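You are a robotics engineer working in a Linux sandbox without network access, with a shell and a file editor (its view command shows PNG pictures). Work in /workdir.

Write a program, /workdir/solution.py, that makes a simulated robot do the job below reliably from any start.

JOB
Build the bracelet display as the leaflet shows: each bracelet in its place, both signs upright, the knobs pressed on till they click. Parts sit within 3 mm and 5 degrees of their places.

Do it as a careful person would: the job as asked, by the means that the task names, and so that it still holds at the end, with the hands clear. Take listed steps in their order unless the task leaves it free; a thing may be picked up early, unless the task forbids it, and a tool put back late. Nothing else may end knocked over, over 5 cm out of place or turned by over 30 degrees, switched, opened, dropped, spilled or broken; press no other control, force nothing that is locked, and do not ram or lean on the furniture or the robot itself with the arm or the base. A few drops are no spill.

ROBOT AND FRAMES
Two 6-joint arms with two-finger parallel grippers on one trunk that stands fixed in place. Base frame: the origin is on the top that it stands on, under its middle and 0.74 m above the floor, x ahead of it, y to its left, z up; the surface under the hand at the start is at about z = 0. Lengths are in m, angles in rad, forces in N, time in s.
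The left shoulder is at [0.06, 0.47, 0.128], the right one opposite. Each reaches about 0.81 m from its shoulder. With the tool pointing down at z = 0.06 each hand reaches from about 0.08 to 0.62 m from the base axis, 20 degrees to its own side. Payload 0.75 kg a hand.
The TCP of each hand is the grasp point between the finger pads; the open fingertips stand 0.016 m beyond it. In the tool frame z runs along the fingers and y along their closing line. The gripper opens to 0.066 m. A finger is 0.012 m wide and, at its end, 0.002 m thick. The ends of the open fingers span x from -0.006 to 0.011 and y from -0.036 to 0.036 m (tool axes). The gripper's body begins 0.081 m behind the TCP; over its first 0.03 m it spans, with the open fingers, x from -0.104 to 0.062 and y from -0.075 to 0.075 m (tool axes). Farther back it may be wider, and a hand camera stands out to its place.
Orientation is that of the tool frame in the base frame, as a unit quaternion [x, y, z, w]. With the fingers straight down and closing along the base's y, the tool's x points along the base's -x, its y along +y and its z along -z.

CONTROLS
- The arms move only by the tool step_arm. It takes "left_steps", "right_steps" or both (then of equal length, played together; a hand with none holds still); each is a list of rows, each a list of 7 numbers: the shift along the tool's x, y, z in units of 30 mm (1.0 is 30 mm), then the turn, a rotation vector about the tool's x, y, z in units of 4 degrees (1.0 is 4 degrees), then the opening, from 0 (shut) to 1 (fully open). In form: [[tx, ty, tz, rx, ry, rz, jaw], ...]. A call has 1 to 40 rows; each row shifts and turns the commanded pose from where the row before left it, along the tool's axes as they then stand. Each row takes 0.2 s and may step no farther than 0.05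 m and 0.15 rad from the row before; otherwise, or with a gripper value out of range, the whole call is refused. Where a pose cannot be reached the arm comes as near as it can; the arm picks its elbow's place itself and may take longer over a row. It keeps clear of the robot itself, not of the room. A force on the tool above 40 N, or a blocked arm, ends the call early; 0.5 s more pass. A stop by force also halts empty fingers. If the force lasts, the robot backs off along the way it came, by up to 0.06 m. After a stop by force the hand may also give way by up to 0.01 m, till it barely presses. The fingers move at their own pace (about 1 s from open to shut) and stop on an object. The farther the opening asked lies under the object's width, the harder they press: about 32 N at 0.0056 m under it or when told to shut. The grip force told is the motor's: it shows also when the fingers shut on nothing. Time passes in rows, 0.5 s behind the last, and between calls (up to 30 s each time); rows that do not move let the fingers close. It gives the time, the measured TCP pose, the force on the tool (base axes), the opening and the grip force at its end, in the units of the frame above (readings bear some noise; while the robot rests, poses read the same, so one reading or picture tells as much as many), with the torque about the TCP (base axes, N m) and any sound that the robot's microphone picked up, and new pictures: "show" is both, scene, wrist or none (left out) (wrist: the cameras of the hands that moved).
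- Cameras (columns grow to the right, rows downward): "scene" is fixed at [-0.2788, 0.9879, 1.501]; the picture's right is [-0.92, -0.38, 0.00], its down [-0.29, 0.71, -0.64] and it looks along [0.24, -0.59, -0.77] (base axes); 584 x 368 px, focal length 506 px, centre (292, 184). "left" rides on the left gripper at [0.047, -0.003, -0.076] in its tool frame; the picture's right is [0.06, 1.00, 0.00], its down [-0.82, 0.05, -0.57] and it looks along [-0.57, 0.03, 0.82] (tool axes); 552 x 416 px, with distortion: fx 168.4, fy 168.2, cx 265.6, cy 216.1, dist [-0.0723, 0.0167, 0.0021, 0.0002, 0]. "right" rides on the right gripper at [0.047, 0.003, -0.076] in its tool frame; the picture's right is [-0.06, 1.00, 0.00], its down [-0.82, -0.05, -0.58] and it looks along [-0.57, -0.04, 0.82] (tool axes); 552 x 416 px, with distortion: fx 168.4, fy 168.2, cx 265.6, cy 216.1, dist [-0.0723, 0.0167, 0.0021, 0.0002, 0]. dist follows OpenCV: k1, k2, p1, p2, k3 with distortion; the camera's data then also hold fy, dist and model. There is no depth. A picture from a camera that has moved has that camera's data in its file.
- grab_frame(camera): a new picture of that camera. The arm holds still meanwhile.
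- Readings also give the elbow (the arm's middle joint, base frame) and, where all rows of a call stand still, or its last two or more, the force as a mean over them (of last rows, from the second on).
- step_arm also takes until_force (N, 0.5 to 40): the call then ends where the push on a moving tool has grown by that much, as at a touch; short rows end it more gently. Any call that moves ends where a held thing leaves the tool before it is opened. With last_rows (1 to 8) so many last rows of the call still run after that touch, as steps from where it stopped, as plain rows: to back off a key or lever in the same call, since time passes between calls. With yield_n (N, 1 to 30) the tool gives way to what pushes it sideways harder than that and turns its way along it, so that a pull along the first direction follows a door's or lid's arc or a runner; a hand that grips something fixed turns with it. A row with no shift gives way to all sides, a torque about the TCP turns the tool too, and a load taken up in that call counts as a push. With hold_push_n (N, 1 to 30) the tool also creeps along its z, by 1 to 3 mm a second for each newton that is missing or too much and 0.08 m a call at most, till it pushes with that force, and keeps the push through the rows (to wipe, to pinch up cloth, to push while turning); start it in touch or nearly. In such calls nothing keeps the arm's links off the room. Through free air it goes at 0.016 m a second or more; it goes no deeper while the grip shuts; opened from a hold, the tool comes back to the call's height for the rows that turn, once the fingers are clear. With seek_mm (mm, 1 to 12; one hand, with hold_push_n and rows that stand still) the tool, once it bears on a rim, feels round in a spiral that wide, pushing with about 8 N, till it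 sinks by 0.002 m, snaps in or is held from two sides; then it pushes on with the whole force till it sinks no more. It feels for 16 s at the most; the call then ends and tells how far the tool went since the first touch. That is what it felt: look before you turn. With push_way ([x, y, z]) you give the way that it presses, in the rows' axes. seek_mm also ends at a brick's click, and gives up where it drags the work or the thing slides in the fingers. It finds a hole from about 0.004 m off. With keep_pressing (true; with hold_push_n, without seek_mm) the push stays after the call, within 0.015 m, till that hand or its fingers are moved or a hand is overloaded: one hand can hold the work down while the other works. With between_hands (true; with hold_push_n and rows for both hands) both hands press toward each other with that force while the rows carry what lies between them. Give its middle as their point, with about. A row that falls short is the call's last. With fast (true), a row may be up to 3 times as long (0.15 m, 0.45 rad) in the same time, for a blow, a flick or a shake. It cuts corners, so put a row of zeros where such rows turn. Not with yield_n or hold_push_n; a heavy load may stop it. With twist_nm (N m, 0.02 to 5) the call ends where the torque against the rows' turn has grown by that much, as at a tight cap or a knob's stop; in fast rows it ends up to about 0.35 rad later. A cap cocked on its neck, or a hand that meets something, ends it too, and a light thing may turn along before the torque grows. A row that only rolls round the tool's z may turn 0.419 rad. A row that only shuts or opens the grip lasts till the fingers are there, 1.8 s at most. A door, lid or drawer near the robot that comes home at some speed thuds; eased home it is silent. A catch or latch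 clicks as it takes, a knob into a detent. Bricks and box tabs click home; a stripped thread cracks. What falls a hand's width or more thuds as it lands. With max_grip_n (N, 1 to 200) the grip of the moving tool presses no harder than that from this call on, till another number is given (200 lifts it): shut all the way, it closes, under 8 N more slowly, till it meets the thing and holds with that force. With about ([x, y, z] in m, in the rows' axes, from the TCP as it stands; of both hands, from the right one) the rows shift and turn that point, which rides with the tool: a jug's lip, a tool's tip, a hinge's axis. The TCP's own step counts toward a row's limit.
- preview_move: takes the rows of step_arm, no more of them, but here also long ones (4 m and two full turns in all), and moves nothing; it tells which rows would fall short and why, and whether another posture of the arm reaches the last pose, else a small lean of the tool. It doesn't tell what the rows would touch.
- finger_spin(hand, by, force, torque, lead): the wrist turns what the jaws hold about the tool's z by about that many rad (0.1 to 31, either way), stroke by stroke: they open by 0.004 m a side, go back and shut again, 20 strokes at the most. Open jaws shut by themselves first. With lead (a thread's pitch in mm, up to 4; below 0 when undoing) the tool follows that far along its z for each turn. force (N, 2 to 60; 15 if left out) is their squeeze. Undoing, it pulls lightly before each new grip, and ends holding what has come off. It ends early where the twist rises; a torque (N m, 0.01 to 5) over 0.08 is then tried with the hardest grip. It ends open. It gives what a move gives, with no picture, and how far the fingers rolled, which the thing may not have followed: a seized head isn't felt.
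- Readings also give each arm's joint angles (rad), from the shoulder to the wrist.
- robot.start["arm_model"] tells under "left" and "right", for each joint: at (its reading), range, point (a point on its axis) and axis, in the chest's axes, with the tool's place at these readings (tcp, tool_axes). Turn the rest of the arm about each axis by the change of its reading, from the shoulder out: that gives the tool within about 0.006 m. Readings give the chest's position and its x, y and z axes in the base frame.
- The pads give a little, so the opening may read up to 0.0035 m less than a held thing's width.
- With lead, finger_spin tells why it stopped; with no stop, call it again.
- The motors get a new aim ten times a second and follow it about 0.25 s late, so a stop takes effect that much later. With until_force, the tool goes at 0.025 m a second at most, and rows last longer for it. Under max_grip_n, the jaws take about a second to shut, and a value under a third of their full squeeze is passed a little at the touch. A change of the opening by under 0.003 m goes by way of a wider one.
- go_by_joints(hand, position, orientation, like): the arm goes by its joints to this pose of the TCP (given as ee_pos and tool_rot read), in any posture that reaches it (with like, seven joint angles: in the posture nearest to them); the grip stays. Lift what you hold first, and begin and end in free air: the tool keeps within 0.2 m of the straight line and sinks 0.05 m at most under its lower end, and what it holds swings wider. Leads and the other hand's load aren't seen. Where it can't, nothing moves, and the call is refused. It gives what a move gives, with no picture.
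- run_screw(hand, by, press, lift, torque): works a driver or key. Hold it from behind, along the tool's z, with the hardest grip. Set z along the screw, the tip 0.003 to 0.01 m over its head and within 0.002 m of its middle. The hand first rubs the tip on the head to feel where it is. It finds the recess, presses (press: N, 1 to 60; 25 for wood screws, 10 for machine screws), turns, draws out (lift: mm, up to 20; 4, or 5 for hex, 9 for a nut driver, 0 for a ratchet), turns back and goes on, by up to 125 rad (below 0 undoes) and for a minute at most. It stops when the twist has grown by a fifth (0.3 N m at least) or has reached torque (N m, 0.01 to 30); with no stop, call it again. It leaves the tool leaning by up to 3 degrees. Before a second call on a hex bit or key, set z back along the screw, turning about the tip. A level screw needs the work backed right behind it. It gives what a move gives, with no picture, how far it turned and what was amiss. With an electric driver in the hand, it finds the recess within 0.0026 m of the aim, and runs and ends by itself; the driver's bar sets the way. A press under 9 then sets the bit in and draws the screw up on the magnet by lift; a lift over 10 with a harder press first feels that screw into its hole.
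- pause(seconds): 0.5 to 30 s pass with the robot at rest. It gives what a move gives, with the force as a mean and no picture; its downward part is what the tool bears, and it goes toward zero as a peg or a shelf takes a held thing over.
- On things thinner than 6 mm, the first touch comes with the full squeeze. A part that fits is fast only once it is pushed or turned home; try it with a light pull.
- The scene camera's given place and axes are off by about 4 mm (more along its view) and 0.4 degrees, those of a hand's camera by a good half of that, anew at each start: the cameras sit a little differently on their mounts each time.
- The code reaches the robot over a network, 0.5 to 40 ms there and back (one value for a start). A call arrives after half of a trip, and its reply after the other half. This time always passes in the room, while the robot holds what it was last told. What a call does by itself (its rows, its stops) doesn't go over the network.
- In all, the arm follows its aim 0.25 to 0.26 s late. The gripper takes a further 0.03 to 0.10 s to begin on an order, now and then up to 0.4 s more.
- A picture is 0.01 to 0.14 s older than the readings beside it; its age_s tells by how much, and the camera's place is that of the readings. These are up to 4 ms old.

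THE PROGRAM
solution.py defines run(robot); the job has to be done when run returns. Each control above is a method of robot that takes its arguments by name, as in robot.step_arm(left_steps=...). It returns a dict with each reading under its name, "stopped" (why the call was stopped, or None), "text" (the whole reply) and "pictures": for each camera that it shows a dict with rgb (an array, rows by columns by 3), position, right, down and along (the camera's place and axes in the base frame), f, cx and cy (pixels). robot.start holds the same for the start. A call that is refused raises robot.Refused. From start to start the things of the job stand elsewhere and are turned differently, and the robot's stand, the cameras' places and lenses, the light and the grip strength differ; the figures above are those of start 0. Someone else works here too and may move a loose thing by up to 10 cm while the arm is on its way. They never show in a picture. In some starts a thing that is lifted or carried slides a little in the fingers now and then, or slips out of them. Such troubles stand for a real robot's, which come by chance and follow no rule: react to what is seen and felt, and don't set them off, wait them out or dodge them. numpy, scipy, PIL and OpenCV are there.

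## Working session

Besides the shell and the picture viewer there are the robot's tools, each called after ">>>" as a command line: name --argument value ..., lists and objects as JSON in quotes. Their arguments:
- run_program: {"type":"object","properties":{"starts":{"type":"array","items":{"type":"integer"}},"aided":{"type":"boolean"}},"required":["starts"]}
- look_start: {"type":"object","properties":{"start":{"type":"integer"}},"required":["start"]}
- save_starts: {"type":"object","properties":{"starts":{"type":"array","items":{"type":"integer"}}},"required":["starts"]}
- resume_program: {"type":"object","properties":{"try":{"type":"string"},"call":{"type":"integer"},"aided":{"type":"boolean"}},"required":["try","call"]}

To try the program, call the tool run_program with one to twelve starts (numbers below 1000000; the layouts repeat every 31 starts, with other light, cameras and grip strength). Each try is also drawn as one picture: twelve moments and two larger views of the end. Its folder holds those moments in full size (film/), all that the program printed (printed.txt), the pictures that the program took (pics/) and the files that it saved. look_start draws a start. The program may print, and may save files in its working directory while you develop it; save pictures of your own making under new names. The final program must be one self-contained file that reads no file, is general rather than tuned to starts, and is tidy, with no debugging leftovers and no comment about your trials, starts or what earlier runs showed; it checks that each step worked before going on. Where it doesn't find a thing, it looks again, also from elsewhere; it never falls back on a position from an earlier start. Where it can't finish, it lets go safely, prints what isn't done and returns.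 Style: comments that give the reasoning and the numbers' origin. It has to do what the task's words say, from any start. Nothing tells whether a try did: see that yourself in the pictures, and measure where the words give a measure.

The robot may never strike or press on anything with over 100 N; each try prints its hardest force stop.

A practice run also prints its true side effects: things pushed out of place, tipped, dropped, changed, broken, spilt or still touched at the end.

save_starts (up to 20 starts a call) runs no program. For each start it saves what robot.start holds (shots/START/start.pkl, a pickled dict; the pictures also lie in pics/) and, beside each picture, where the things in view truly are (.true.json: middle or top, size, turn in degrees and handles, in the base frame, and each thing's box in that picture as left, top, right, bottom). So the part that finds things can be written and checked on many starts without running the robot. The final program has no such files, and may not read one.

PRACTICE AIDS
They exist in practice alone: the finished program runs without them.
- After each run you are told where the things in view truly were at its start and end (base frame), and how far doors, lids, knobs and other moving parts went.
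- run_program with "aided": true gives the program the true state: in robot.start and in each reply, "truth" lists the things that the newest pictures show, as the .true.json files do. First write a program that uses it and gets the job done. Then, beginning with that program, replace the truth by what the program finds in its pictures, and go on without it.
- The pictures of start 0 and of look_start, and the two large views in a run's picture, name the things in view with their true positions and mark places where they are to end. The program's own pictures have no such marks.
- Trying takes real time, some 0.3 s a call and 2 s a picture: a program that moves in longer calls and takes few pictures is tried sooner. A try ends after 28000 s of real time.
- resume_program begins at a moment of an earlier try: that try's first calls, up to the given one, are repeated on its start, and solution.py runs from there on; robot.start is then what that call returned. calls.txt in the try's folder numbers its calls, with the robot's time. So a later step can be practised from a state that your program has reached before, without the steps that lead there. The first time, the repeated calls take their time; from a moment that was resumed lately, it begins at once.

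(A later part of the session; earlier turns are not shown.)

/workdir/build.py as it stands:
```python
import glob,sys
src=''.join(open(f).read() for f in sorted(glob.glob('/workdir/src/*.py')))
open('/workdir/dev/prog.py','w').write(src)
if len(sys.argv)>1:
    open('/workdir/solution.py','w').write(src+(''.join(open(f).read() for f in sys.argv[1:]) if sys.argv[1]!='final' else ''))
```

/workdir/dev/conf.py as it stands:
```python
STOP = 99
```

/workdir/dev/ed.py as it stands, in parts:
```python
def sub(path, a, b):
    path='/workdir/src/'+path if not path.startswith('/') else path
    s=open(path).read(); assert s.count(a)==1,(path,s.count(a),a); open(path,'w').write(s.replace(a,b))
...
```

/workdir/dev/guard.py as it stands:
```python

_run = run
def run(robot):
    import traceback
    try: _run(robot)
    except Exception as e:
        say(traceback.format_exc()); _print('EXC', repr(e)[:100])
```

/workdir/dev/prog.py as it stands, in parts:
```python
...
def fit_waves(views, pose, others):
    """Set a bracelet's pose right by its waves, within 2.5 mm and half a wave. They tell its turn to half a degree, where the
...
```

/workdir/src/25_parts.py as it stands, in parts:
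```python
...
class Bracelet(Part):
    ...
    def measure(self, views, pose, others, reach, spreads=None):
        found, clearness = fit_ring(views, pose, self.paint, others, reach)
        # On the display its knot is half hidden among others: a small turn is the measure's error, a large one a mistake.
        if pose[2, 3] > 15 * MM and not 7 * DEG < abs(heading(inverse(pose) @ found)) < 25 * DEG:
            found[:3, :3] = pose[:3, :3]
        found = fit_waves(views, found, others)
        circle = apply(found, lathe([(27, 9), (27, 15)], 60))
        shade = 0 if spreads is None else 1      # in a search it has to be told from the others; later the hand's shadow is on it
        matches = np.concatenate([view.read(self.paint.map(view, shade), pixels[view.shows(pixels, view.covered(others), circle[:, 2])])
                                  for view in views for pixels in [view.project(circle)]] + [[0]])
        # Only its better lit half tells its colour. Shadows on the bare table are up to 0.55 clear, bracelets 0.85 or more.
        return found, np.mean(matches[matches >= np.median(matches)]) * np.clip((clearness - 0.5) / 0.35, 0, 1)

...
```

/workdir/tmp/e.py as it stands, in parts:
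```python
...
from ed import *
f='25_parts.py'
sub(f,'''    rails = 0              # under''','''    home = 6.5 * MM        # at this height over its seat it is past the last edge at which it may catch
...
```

```bash
cd /workdir/dev; python3 - <<'E'
from ed import *
sub('25_parts.py','''        found = fit_waves(views, found, others)
''','''        if spreads in (self.spreads, self.seated_spreads):      # these looks are from above
            found = fit_waves(views, found, others)
''')
E
cat t86.py; ls ../runs/041_start166/pics/*.png | tail -52 | xargs -n1 basename | tr '\n' ' '; grep -n "" ../runs/041_start166/calls.txt | sed -n 500,512p | cut -c1-200
```

```text
import sys,cv2,glob,numpy as np
run=sys.argv[1]; cols=int(sys.argv[2]); s=float(sys.argv[3]); ims=[]
for n in sys.argv[4:]:
    f=glob.glob('/workdir/runs/%s/pics/%03d_*.png'%(run,int(n)))[0]; im=cv2.resize(cv2.imread(f)[:330,90:470],None,fx=s,fy=s,interpolation=cv2.INTER_AREA if s<1 else cv2.INTER_CUBIC)
    cv2.putText(im,n,(3,16),0,.6,(0,0,255),2); ims.append(im)
while len(ims)%cols: ims.append(ims[0]*0)
cv2.imwrite('/workdir/tmp/a.png',np.vstack([np.hstack(ims[i:i+cols]) for i in range(0,len(ims),cols)]))
497_right.png 499_right.png 503_right.png 505_right.png 509_right.png 511_right.png 518_right.png 520_right.png 524_right.png 526_right.png 528_right.png 530_right.png 534_right.png 536_right.png 541_right.png 543_right.png 545_right.png 547_right.png 549_right.png 551_right.png 553_right.png 556_right.png 558_right.png 560_right.png 562_right.png 564_right.png 566_right.png 570_right.png 572_right.png 582_right.png 591_right.png 593_right.png 595_right.png 597_right.png 599_right.png 602_right.png 606_right.png 608_right.png 613_right.png 615_right.png 619_right.png 621_right.png 623_right.png 625_right.png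 627_right.png 630_right.png 634_right.png 636_right.png 641_right.png 643_right.png 647_right.png 649_right.png 500:500 555.5 s grab_frame
501:501 561.7 s step_arm
502:502 561.8 s grab_frame
503:503 564.3 s step_arm
504:504 564.3 s grab_frame
505:505 569.7 s step_arm
506:506 569.8 s grab_frame
507:507 574.1 s step_arm
508:508 574.1 s grab_frame
509:509 576.4 s step_arm
510:510 576.4 s grab_frame
511:511 580.1 s step_arm
512:512 580.1 s grab_frame
```

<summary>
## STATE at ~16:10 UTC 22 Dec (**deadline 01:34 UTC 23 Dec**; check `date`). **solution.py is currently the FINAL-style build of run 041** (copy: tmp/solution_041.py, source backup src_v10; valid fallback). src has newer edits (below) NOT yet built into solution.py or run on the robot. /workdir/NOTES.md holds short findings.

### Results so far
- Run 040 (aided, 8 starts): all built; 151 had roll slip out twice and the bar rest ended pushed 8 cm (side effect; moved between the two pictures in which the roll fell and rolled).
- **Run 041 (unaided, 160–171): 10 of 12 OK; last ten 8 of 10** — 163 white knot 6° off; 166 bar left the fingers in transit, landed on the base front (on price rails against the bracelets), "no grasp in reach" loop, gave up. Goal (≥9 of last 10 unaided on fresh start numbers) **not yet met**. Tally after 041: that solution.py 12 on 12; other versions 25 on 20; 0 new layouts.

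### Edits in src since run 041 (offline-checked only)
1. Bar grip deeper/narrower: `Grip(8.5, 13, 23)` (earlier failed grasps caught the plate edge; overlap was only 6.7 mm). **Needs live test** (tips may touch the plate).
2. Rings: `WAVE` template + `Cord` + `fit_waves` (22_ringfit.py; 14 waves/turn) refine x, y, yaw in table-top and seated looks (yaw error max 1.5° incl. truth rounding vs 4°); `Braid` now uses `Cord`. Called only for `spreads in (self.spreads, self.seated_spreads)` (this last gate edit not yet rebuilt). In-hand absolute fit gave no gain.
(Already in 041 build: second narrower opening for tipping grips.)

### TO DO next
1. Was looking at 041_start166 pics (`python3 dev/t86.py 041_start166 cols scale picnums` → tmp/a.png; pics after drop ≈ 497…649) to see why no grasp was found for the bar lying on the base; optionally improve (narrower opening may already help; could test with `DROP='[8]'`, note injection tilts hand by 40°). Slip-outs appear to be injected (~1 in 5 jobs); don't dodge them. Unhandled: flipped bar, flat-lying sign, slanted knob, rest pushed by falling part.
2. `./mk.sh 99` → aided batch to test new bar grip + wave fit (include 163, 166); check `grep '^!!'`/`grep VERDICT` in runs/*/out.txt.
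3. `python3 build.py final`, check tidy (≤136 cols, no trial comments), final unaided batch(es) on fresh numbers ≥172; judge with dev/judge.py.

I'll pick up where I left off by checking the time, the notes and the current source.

```bash
cd /workdir && wc -l src/* && cat mk.sh && ls runs | tail -15
```

```text
   143 src/10_core.py
   272 src/20_pictures.py
   142 src/22_ringfit.py
   440 src/25_parts.py
   208 src/30_arm.py
    89 src/40_calibration.py
   208 src/50_world.py
   170 src/60_eyes.py
   355 src/70_job.py
  2027 total
#!/bin/bash
# mk.sh [STOP [rundir checkpoint]] : dev build
cd /workdir
echo "STOP = ${1:-99}" > dev/conf.py
if [ -n "$2" ]; then c=$(grep "^CHECKPOINT $3 " $2/out.txt | head -1 | cut -d' ' -f4); echo "RESUME = ('/workdir/$2', $3, $c)" >> dev/conf.py; echo call $c; fi
[ -n "$SKIP" ] && echo "SKIP = $SKIP" >> dev/conf.py
[ -n "$DROP" ] && echo "DROP = $DROP" >> dev/conf.py
[ -n "$PER" ] && echo "import os as _os; globals().update(($PER).get(int(_os.getcwd().split('start')[-1]), {}))" >> dev/conf.py
python3 build.py dev/logtail.py dev/main.py dev/conf.py dev/guard.py && python3 -c "import ast;ast.parse(open('solution.py').read())"
040_start27
040_start28
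040_start7
041_start160
041_start161
041_start162
041_start163
041_start164
041_start165
041_start166
041_start167
041_start168
041_start169
041_start170
041_start171
```

```bash
cd /workdir && cat src/70_job.py
```

```text
# ------------------------------------------------------------------ the job

class Job(Eyes):
    """Mounts one part after the other."""

    ATTEMPTS = 24      # a knob that has dropped and lies askew may take a dozen looks and carries

    def see_base(self, views):
        """Measure the base anew, with the rolls and the bar on it: it may have been shifted, and the calibration is a millimetre or
        two out in some postures. The last picture sets its pose; the cameras of the others are put right by it."""
        others = self.world.known(self.base)
        riders = [part for part in self.parts if part.mounted and isinstance(part, (Roll, Bar))]
        level = flat(*self.base.pose[:2, 3], heading(self.base.pose))
        spread = [5 * MM, 5 * MM, 2 * MM, 0.005, 0.005, 0.02]
        fits = [(view, Fit(self.base, level, [view], spread, 18, others=others, riders=riders)) for view in views]
        fits = [(view, fit.pose) for view, fit in fits if fit.support > 0.6 and fit.shown > 20]
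        if fits:
            self.locate(self.base, fits[-1][1])
        for view, pose in fits:
            view.pose, view.covers = self.base.pose @ inverse(pose) @ view.pose, {}
        return bool(fits)

    def chase_base(self, arm):
        """Look round for the base, which isn't where it was; from high enough to be clear of the display, wherever that is."""
        before, self.base.last_seen = self.base.pose, self.base.pose[:3, 3]
        found = self.look_around(self.base, arm, 0.22)
        if self.base.pose[:3, 0] @ before[:3, 0] < 0:      # with its pegs covered it looks the same both ways round
            self.locate(self.base, self.base.pose @ turn(2, np.pi))
        return found

    def seat(self, part):
        """The place or the spare slot on the base in which the part is, if any."""
        for seat in [part.place, *(part.slots or [])]:
            if np.linalg.norm((self.base.pose @ seat - part.pose)[:3, 3]) < 15 * MM:
                return seat

    def see_part(self, part, views, reach, spreads, enough=0.5):
        """Measure a part that isn't held. Gives the step from where it was thought to be."""
        pose, support = part.measure(views, part.pose, self.world.known(part), reach, spreads)
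        # From afar a knob looks much the same however it lies, and so does the bar, flat or rolled; a wrong way fits under 0.9.
        if support < 0.9 and isinstance(part, (Knob, Bar)) and spreads is part.spreads:
            place = flat(*apply(pose, 10 * MM * UP)[:2], heading(pose), 22 * MM * part.on_base())
            pose, support = max((pose, support), part.recognise(views, place, self.world.known(part)), key=lambda fit: fit[1])
        if support < enough:
            part.lose()
            raise Interrupted("it isn't where it was")
        change, part.pose = difference(pose, part.pose), pose
        return change

    def see_held(self, move, lifted=True):
        """Check that the part is still in the fingers, and measure how it sits there."""
        arm, part = move.arm, move.arm.part
        if not self.holds(move):
            raise Interrupted("it isn't in the fingers")
        view = arm.look()
        arm.held = part.measure_held(view, arm.held, self.world.known(part), lifted)
        part.pose = view.tool @ arm.held
        return view

    @staticmethod
    def holds(move):
        """The pads give by up to 3.5 mm; shut on nothing, the opening reads under 0.5 mm."""
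        return move.arm.part is not None and abs(move.arm.opening - move.grip.width) < 5 * MM and move.arm.opening > 0.7 * MM

    def examine(self, part, move):
        """Measure the part from two sides. False if it lies otherwise than the move was planned for."""
        arm, grip, point, seated = move.arm, move.grip, part.pose[:3, 3], self.seat(part) is not None
        hover = shift(z=part.rise(grip)) @ part.pose @ move.approach
        if isinstance(part, Sign):      # its height and tilt show only in its face
            facing = min(wrap(heading(part.pose) - self.bearing(arm, point) + np.array([0.5, -0.5]) * np.pi) / DEG, key=abs)
            bearings = facing + np.array([0, 20, -20, 180, 160, 200])
            corners = part.face(part.pose @ part.middle)[[0, 0, -1, -1], [0, -1, 0, -1]]
            poses = [self.vantage(arm, point + 0.02 * UP, bearings, 40, [0, 45, -45, 90, -90], shown=corners), hover]
        elif not isinstance(part, Bracelet):
            sides = hover @ shift(0, np.array([-60, 60, -35, 35]) * MM, -30 * MM)
            costs = self.world.cost(arm, sides, grip.opening) + [0, 0, 1, 1]
            poses = [sides[costs.argmin()] if costs.min() < np.inf else None, hover]
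        elif seated:      # the roll hides its far half
            poses = [self.vantage(arm, point, side * np.array([70, 45, 20]), 20, side * np.array([70, 115, 25]), 0.14)
                     for side in (1, -1)]
        else:             # straight from above its knot shows best, and an error in the camera's height does no harm
            poses = [self.vantage(arm, point, 0, 0, [0, 45, -45, 90, -90])]
        views = [view for pose in poses for view in self.look_from(arm, pose)] or self.look_from(arm, hover)
        if len(views) < (2 if isinstance(part, Sign) else 1):
            raise Interrupted("no clear view of it")
        if seated and not self.see_base(views) and self.chase_base(arm):
            return False
        change = self.see_part(part, views, 6 * MM if seated else 12 * MM, part.seated_spreads if seated else part.spreads)
        part.mounted = seated and part.in_place(self.base.pose)
        return np.linalg.norm(change[:3]) < 15 * MM and np.linalg.norm(change[3:]) < 12 * DEG

    def take(self, part, move):
        """Go down round the part, and shut the fingers on it."""
        arm, grip, pose = move.arm, move.grip, part.pose
        rise = part.rise(grip)
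        self.travel(arm, shift(z=rise) @ pose @ move.approach)
        arm.settle(shift(z=rise - 18 * MM) @ pose @ move.approach)
        # A last look tells whether things have stayed put; the grasp goes by the better measure from before.
        view = arm.look()
        if part.on_base():
            self.see_base([view])
            pose = part.pose
        else:      # across the view, postures differ by up to 4.5 mm in where they show a thing
            change = self.see_part(part, [view], 10 * MM, [SNUG], 0.3)
            if np.linalg.norm(np.cross(change[:3], unit(pose[:3, 3] - view.pose[:3, 3]))) > 5.5 * MM:
                raise Interrupted("it has been moved")
        part.pose = part.taken_from = pose
        for stop in (move.approach, move.grasp) if grip.back else (move.grasp,):
            arm.follow(arm.line(pose @ stop, 6 * MM))
            if (arm.tool() - pose @ stop)[2, 3] > 5 * MM or np.linalg.norm(arm.settle(pose @ stop)) > 5 * MM:
                raise Interrupted("the fingers are held up")
        held = inverse(arm.tool()) @ pose
        held[1, 3] -= apply(held @ move.grasp, TIP)[1]      # the fingers centre it
        arm.grip(0)
        arm.part, arm.held = part, held
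        self.see_held(move, lifted=False)

    def lower(self, arm, goal, height, step=5 * MM):
        """Take the held part to this height over the goal."""
        arm.follow(arm.line(shift(z=height) @ goal @ inverse(arm.held), step))

    def steady(self, arm, goal, height):
        arm.settle(shift(z=height) @ goal @ inverse(arm.held), arm.held[:3, 3])

    @staticmethod
    def height(arm, goal):
        return (arm.tool() @ arm.held - goal)[2, 3]

    def feel_down(self, arm, goal):
        """Lower the part 5 mm at a time, so that it never presses hard, however it has slid in the fingers. Where it stays
        behind, lift it off, as friction would hold it, and try beside that spot, in a sunflower's spiral, and a little turned."""
        part = arm.part
        while (height := self.height(arm, goal)) > part.home:
            for k in range(16):
                x, y = part.astray * np.sqrt(k / 15) * np.array([np.cos(2.4 * k), np.sin(2.4 * k)])
                heights = height + np.array([3, 3, -1, -5] if k else [-5]) * MM
                arm.follow(arm.solve(goal @ flat(x, y, np.sin(1.7 * k) * DEG, heights) @ inverse(arm.held))[0])
                if self.height(arm, goal) < max(height - 2.5 * MM, part.home):
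                    break
            else:
                return False
        return True

    def insert(self, move):
        """Lower the held part into its place; False if it doesn't go home."""
        slid = move.final and move.grip.pinch
        arm, part, goal = move.arm, move.arm.part, self.base.pose @ move.goal @ shift(-2.5 * MM * slid)
        self.steady(arm, goal, part.depth + 4 * MM)
        if isinstance(part, Bracelet):
            self.lower(arm, goal, 14 * MM, 6 * MM)
            if self.height(arm, goal) > 22 * MM:      # it has caught on the roll
                return False
            self.centre(move)
            return True
        home = self.feel_down(arm, goal)
        if isinstance(part, Knob):
            return self.click(arm, goal)
        if slid:
            self.slide(move, shift(z=max(self.height(arm, goal) - 2.5 * MM, 1.5 * MM)) @ goal, goal[:3, 0])
        elif home:
            self.lower(arm, goal, 0)
        return home or isinstance(part, Sign)      # a slot can't be missed: that sign has slid down in the fingers, and is in

    @staticmethod
    def slide(move, pose, way):
        """Slide a sign from this pose along its slot, off the stop behind it and up against the other. Let go there, it drops in.

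        A pinched sign swivels where a corner meets a stop, so that can't be felt. That is why it is always aimed 2.5 mm over
        one stop and then slid; the swivel takes its foot 3 mm farther.
        """
        arm = move.arm
        tool = shift(*7 * MM * way[:2]) @ pose @ inverse(arm.held)
        arm.follow(arm.line(tool, 2 * MM), still=1)
        if move.grip.pinch:      # in dropping it may come to lean on a rail: a second pinch sets it upright
            arm.grip(8 * MM)
            arm.settle(tool)
            arm.grip(0)

    def centre(self, move):
        """Bring a bracelet round its roll to just over its place. If it touched, it would drag those below along; and it
        may hang up to 6 mm lower than it seems."""
        self.see_held(move)
        self.steady(move.arm, self.base.pose @ move.goal, 6.5 * MM)

    @staticmethod
    def click(arm, goal):
        """Press the knob harder and harder until it is heard to snap on; that takes about 10 N."""
        for force in (0, 4, 8, 12, 16, 20):
            arm.press(goal @ inverse(arm.held), force)
            if any("snap" in sound or "click" in sound for sound in arm.heard):
                arm.part.mounted = True
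                arm.press(arm.tool(), 0)
                return True
        return False

    def release(self, move, goal):
        """Let go of the part, which is now at the goal, and rise clear of it."""
        arm, part = move.arm, move.arm.part
        tool = arm.tool()
        arm.part, part.pose = None, goal
        arm.grip(move.grip.opening)
        back = tool @ inverse(move.grasp) @ move.approach
        if move.grip.back:
            arm.follow(arm.line(shift(z=5 * MM) @ back, 6 * MM))
        arm.follow(arm.line(shift(z=part.rise(move.grip)) @ back, 10 * MM))

    def set_down(self, move, goal):
        """Put the held part down on the table, or back where it was."""
        arm = move.arm
        clear = 20 * MM + (goal[2, 3] > 5 * MM) * arm.part.depth
        self.travel(arm, shift(z=clear) @ goal @ inverse(arm.held))
        self.see_held(move)
        self.steady(arm, goal, clear - 10 * MM)
        self.lower(arm, goal, 0)
        self.release(move, goal)

    def deliver(self, move):
        """Carry the held part to its place and fit it, with the base and the part in one picture."""
        arm, part = move.arm, move.arm.part
        searched = False
        for _ in range(4):
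            self.travel(arm, shift(z=part.depth + 20 * MM) @ self.base.pose @ move.goal @ inverse(arm.held))
            if self.see_base([self.see_held(move)]) or searched:
                arm.heard.clear()
                if self.insert(move):
                    return self.release(move, self.base.pose @ move.goal)
                self.lower(arm, self.base.pose @ move.goal, part.depth + 20 * MM)
                if isinstance(part, Knob):      # it may have tilted in the fingers, which its round outline wouldn't show
                    break
            else:
                searched = self.chase_base(arm)
        raise Interrupted("it doesn't go into its place")

    def carry(self, part, move):
        """Take the held part to the move's goal. If it is only to be set right, a bracelet stays round its roll, and a sign
        that slants stays in its slot."""
        arm, nearly = move.arm, move.final and self.seat(part) is part.place
        off = difference(part.pose, self.base.pose @ part.place)
        if nearly and isinstance(part, Bracelet) and np.linalg.norm(off[3:]) < 20 * DEG:
            self.lower(arm, part.pose, 10 * MM)
            self.centre(move)
            return self.release(move, self.base.pose @ move.goal)
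        if nearly and isinstance(part, Sign) and abs(part.pose[2, 0]) > 3 * DEG:
            self.slide(move, part.pose, -np.sign(part.pose[2, 0]) * part.pose[:3, 0])
            return self.release(move, self.base.pose @ move.goal)
        self.lower(arm, part.pose, part.rise(move.grip), 8 * MM)
        self.see_held(move)
        if move.fitted:
            self.deliver(move)
        else:
            self.set_down(move, move.goal)

    def recover(self, move):
        """After trouble: put back what is still held, or failing that on a free spot, and get the hand clear."""
        arm, part = move.arm, move.arm.part
        for attempt in range(6):
            try:
                if self.holds(move):
                    goal = part.taken_from
                    for spot in self.world.free_spots(part, count=attempt - 1):
                        goal = shift(*(spot - goal[:2, 3]), -apply(goal, np.vstack(part.hull()))[:, 2].min()) @ goal
                    arm.rise(30 * MM)
                    self.set_down(move, goal)
                elif arm.part is not None:
                    arm.part, part.pose = None, arm.tool() @ arm.held
                    place = self.base.pose @ part.place
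                    if np.linalg.norm((part.pose - place)[:2, 3]) < 15 * MM:      # it may have dropped into its place
                        part.pose = place
                    else:
                        part.lose()
                arm.grip(max(move.grip.opening, arm.opening))
                return arm.rise(max(0.14 - apply(arm.tool(), TIP)[2], 30 * MM))
            except Interrupted as trouble:
                print(f"  and then: {trouble}")
        raise Interrupted(f"the {arm.side} hand doesn't get clear")

    def seek(self, part):
        """Find a part that is not known or has been lost. A sign is too thin to be searched for, but it can only stand in a
        slot: once it has been handled, those of the display are tried in turn with that of the holder."""
        handled = part.taken_from is not None
        if isinstance(part, Sign) and handled and (slot := next(part.slots_in_turn)) is not None:
            part.pose = self.base.pose @ slot
        elif not self.look_for(self.holder if isinstance(part, Sign) else part):
            if not handled:
                raise Interrupted(f"the {part.name} is not to be found")
            part.pose = self.base.pose @ part.place      # it isn't on the table, so it may have dropped into its place

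    def mount(self, part):
        """Go on until the part is seen in its place; after any trouble, begin again from how things lie then."""
        for _ in range(self.ATTEMPTS):
            if part.pose is None:
                self.seek(part)
            if part.fallen() and not part.falls:
                raise Interrupted(f"the {part.name} has fallen over")
            move = plan(self.world, part, self.base.pose)
            if move.cost == np.inf:
                print(f"{part.name}: no grasp is in reach and clear")
                part.lose()
                continue
            try:
                self.clear_way(move.arm)
                move.arm.grip(move.grip.opening)
                move.arm.command_known = False      # over a thousand rows, the sum of them drifts by 3 mm
                if self.examine(part, move) and not part.mounted:
                    self.take(part, move)
                    self.carry(part, move)
                    if move.final and not part.mounted:
                        part.times_fitted += 1
                        self.examine(part, move)
            except Interrupted as trouble:
                print(f"{part.name}: {trouble}")
                if part.pose is not None:
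                    part.failed.append(((move.arm, move.grip), move.index))
                self.recover(move)
            if part.mounted:
                return
        raise Interrupted(f"the {part.name} won't go into its place")

    def finish(self):
        """Park the hands. What one of them still holds is first lowered till it rests on something, and let go."""
        for arm in self.arms:
            if arm.part is not None:
                arm.part.pose = arm.tool() @ arm.held
                with contextlib.suppress(Interrupted):      # a stop by force is as good as arriving
                    arm.follow(arm.line(shift(z=-arm.part.bounds()[0][2]) @ arm.tool(), 8 * MM), until_force=15)
                arm.grip(FULL_OPENING)
                arm.part = None
                arm.rise(0.1)
        self.clear_way()

    def share_out(self):
        """Of two parts that are alike, the one farther left goes to the place farther left."""
        for a, b in itertools.combinations(self.parts, 2):
            if a.name == b.name and a.pose is not None and b.pose is not None:
                if (a.pose[1, 3] > b.pose[1, 3]) != ((self.base.pose @ a.place)[1, 3] > (self.base.pose @ b.place)[1, 3]):
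                    a.pose, b.pose = b.pose, a.pose


def run(robot):
    job = Job(robot)
    try:
        job.begin()
        job.share_out()
        for part in job.parts:
            job.mount(part)
    except Interrupted as trouble:
        print(f"Giving up: {trouble}.")
    try:
        job.finish()
    except Interrupted as trouble:
        print(f"The hands could not be parked: {trouble}.")
    missing = [part.name for part in job.parts if not part.mounted]
    print("Not done: " + ", ".join(missing) if missing else "The display is built.")
```

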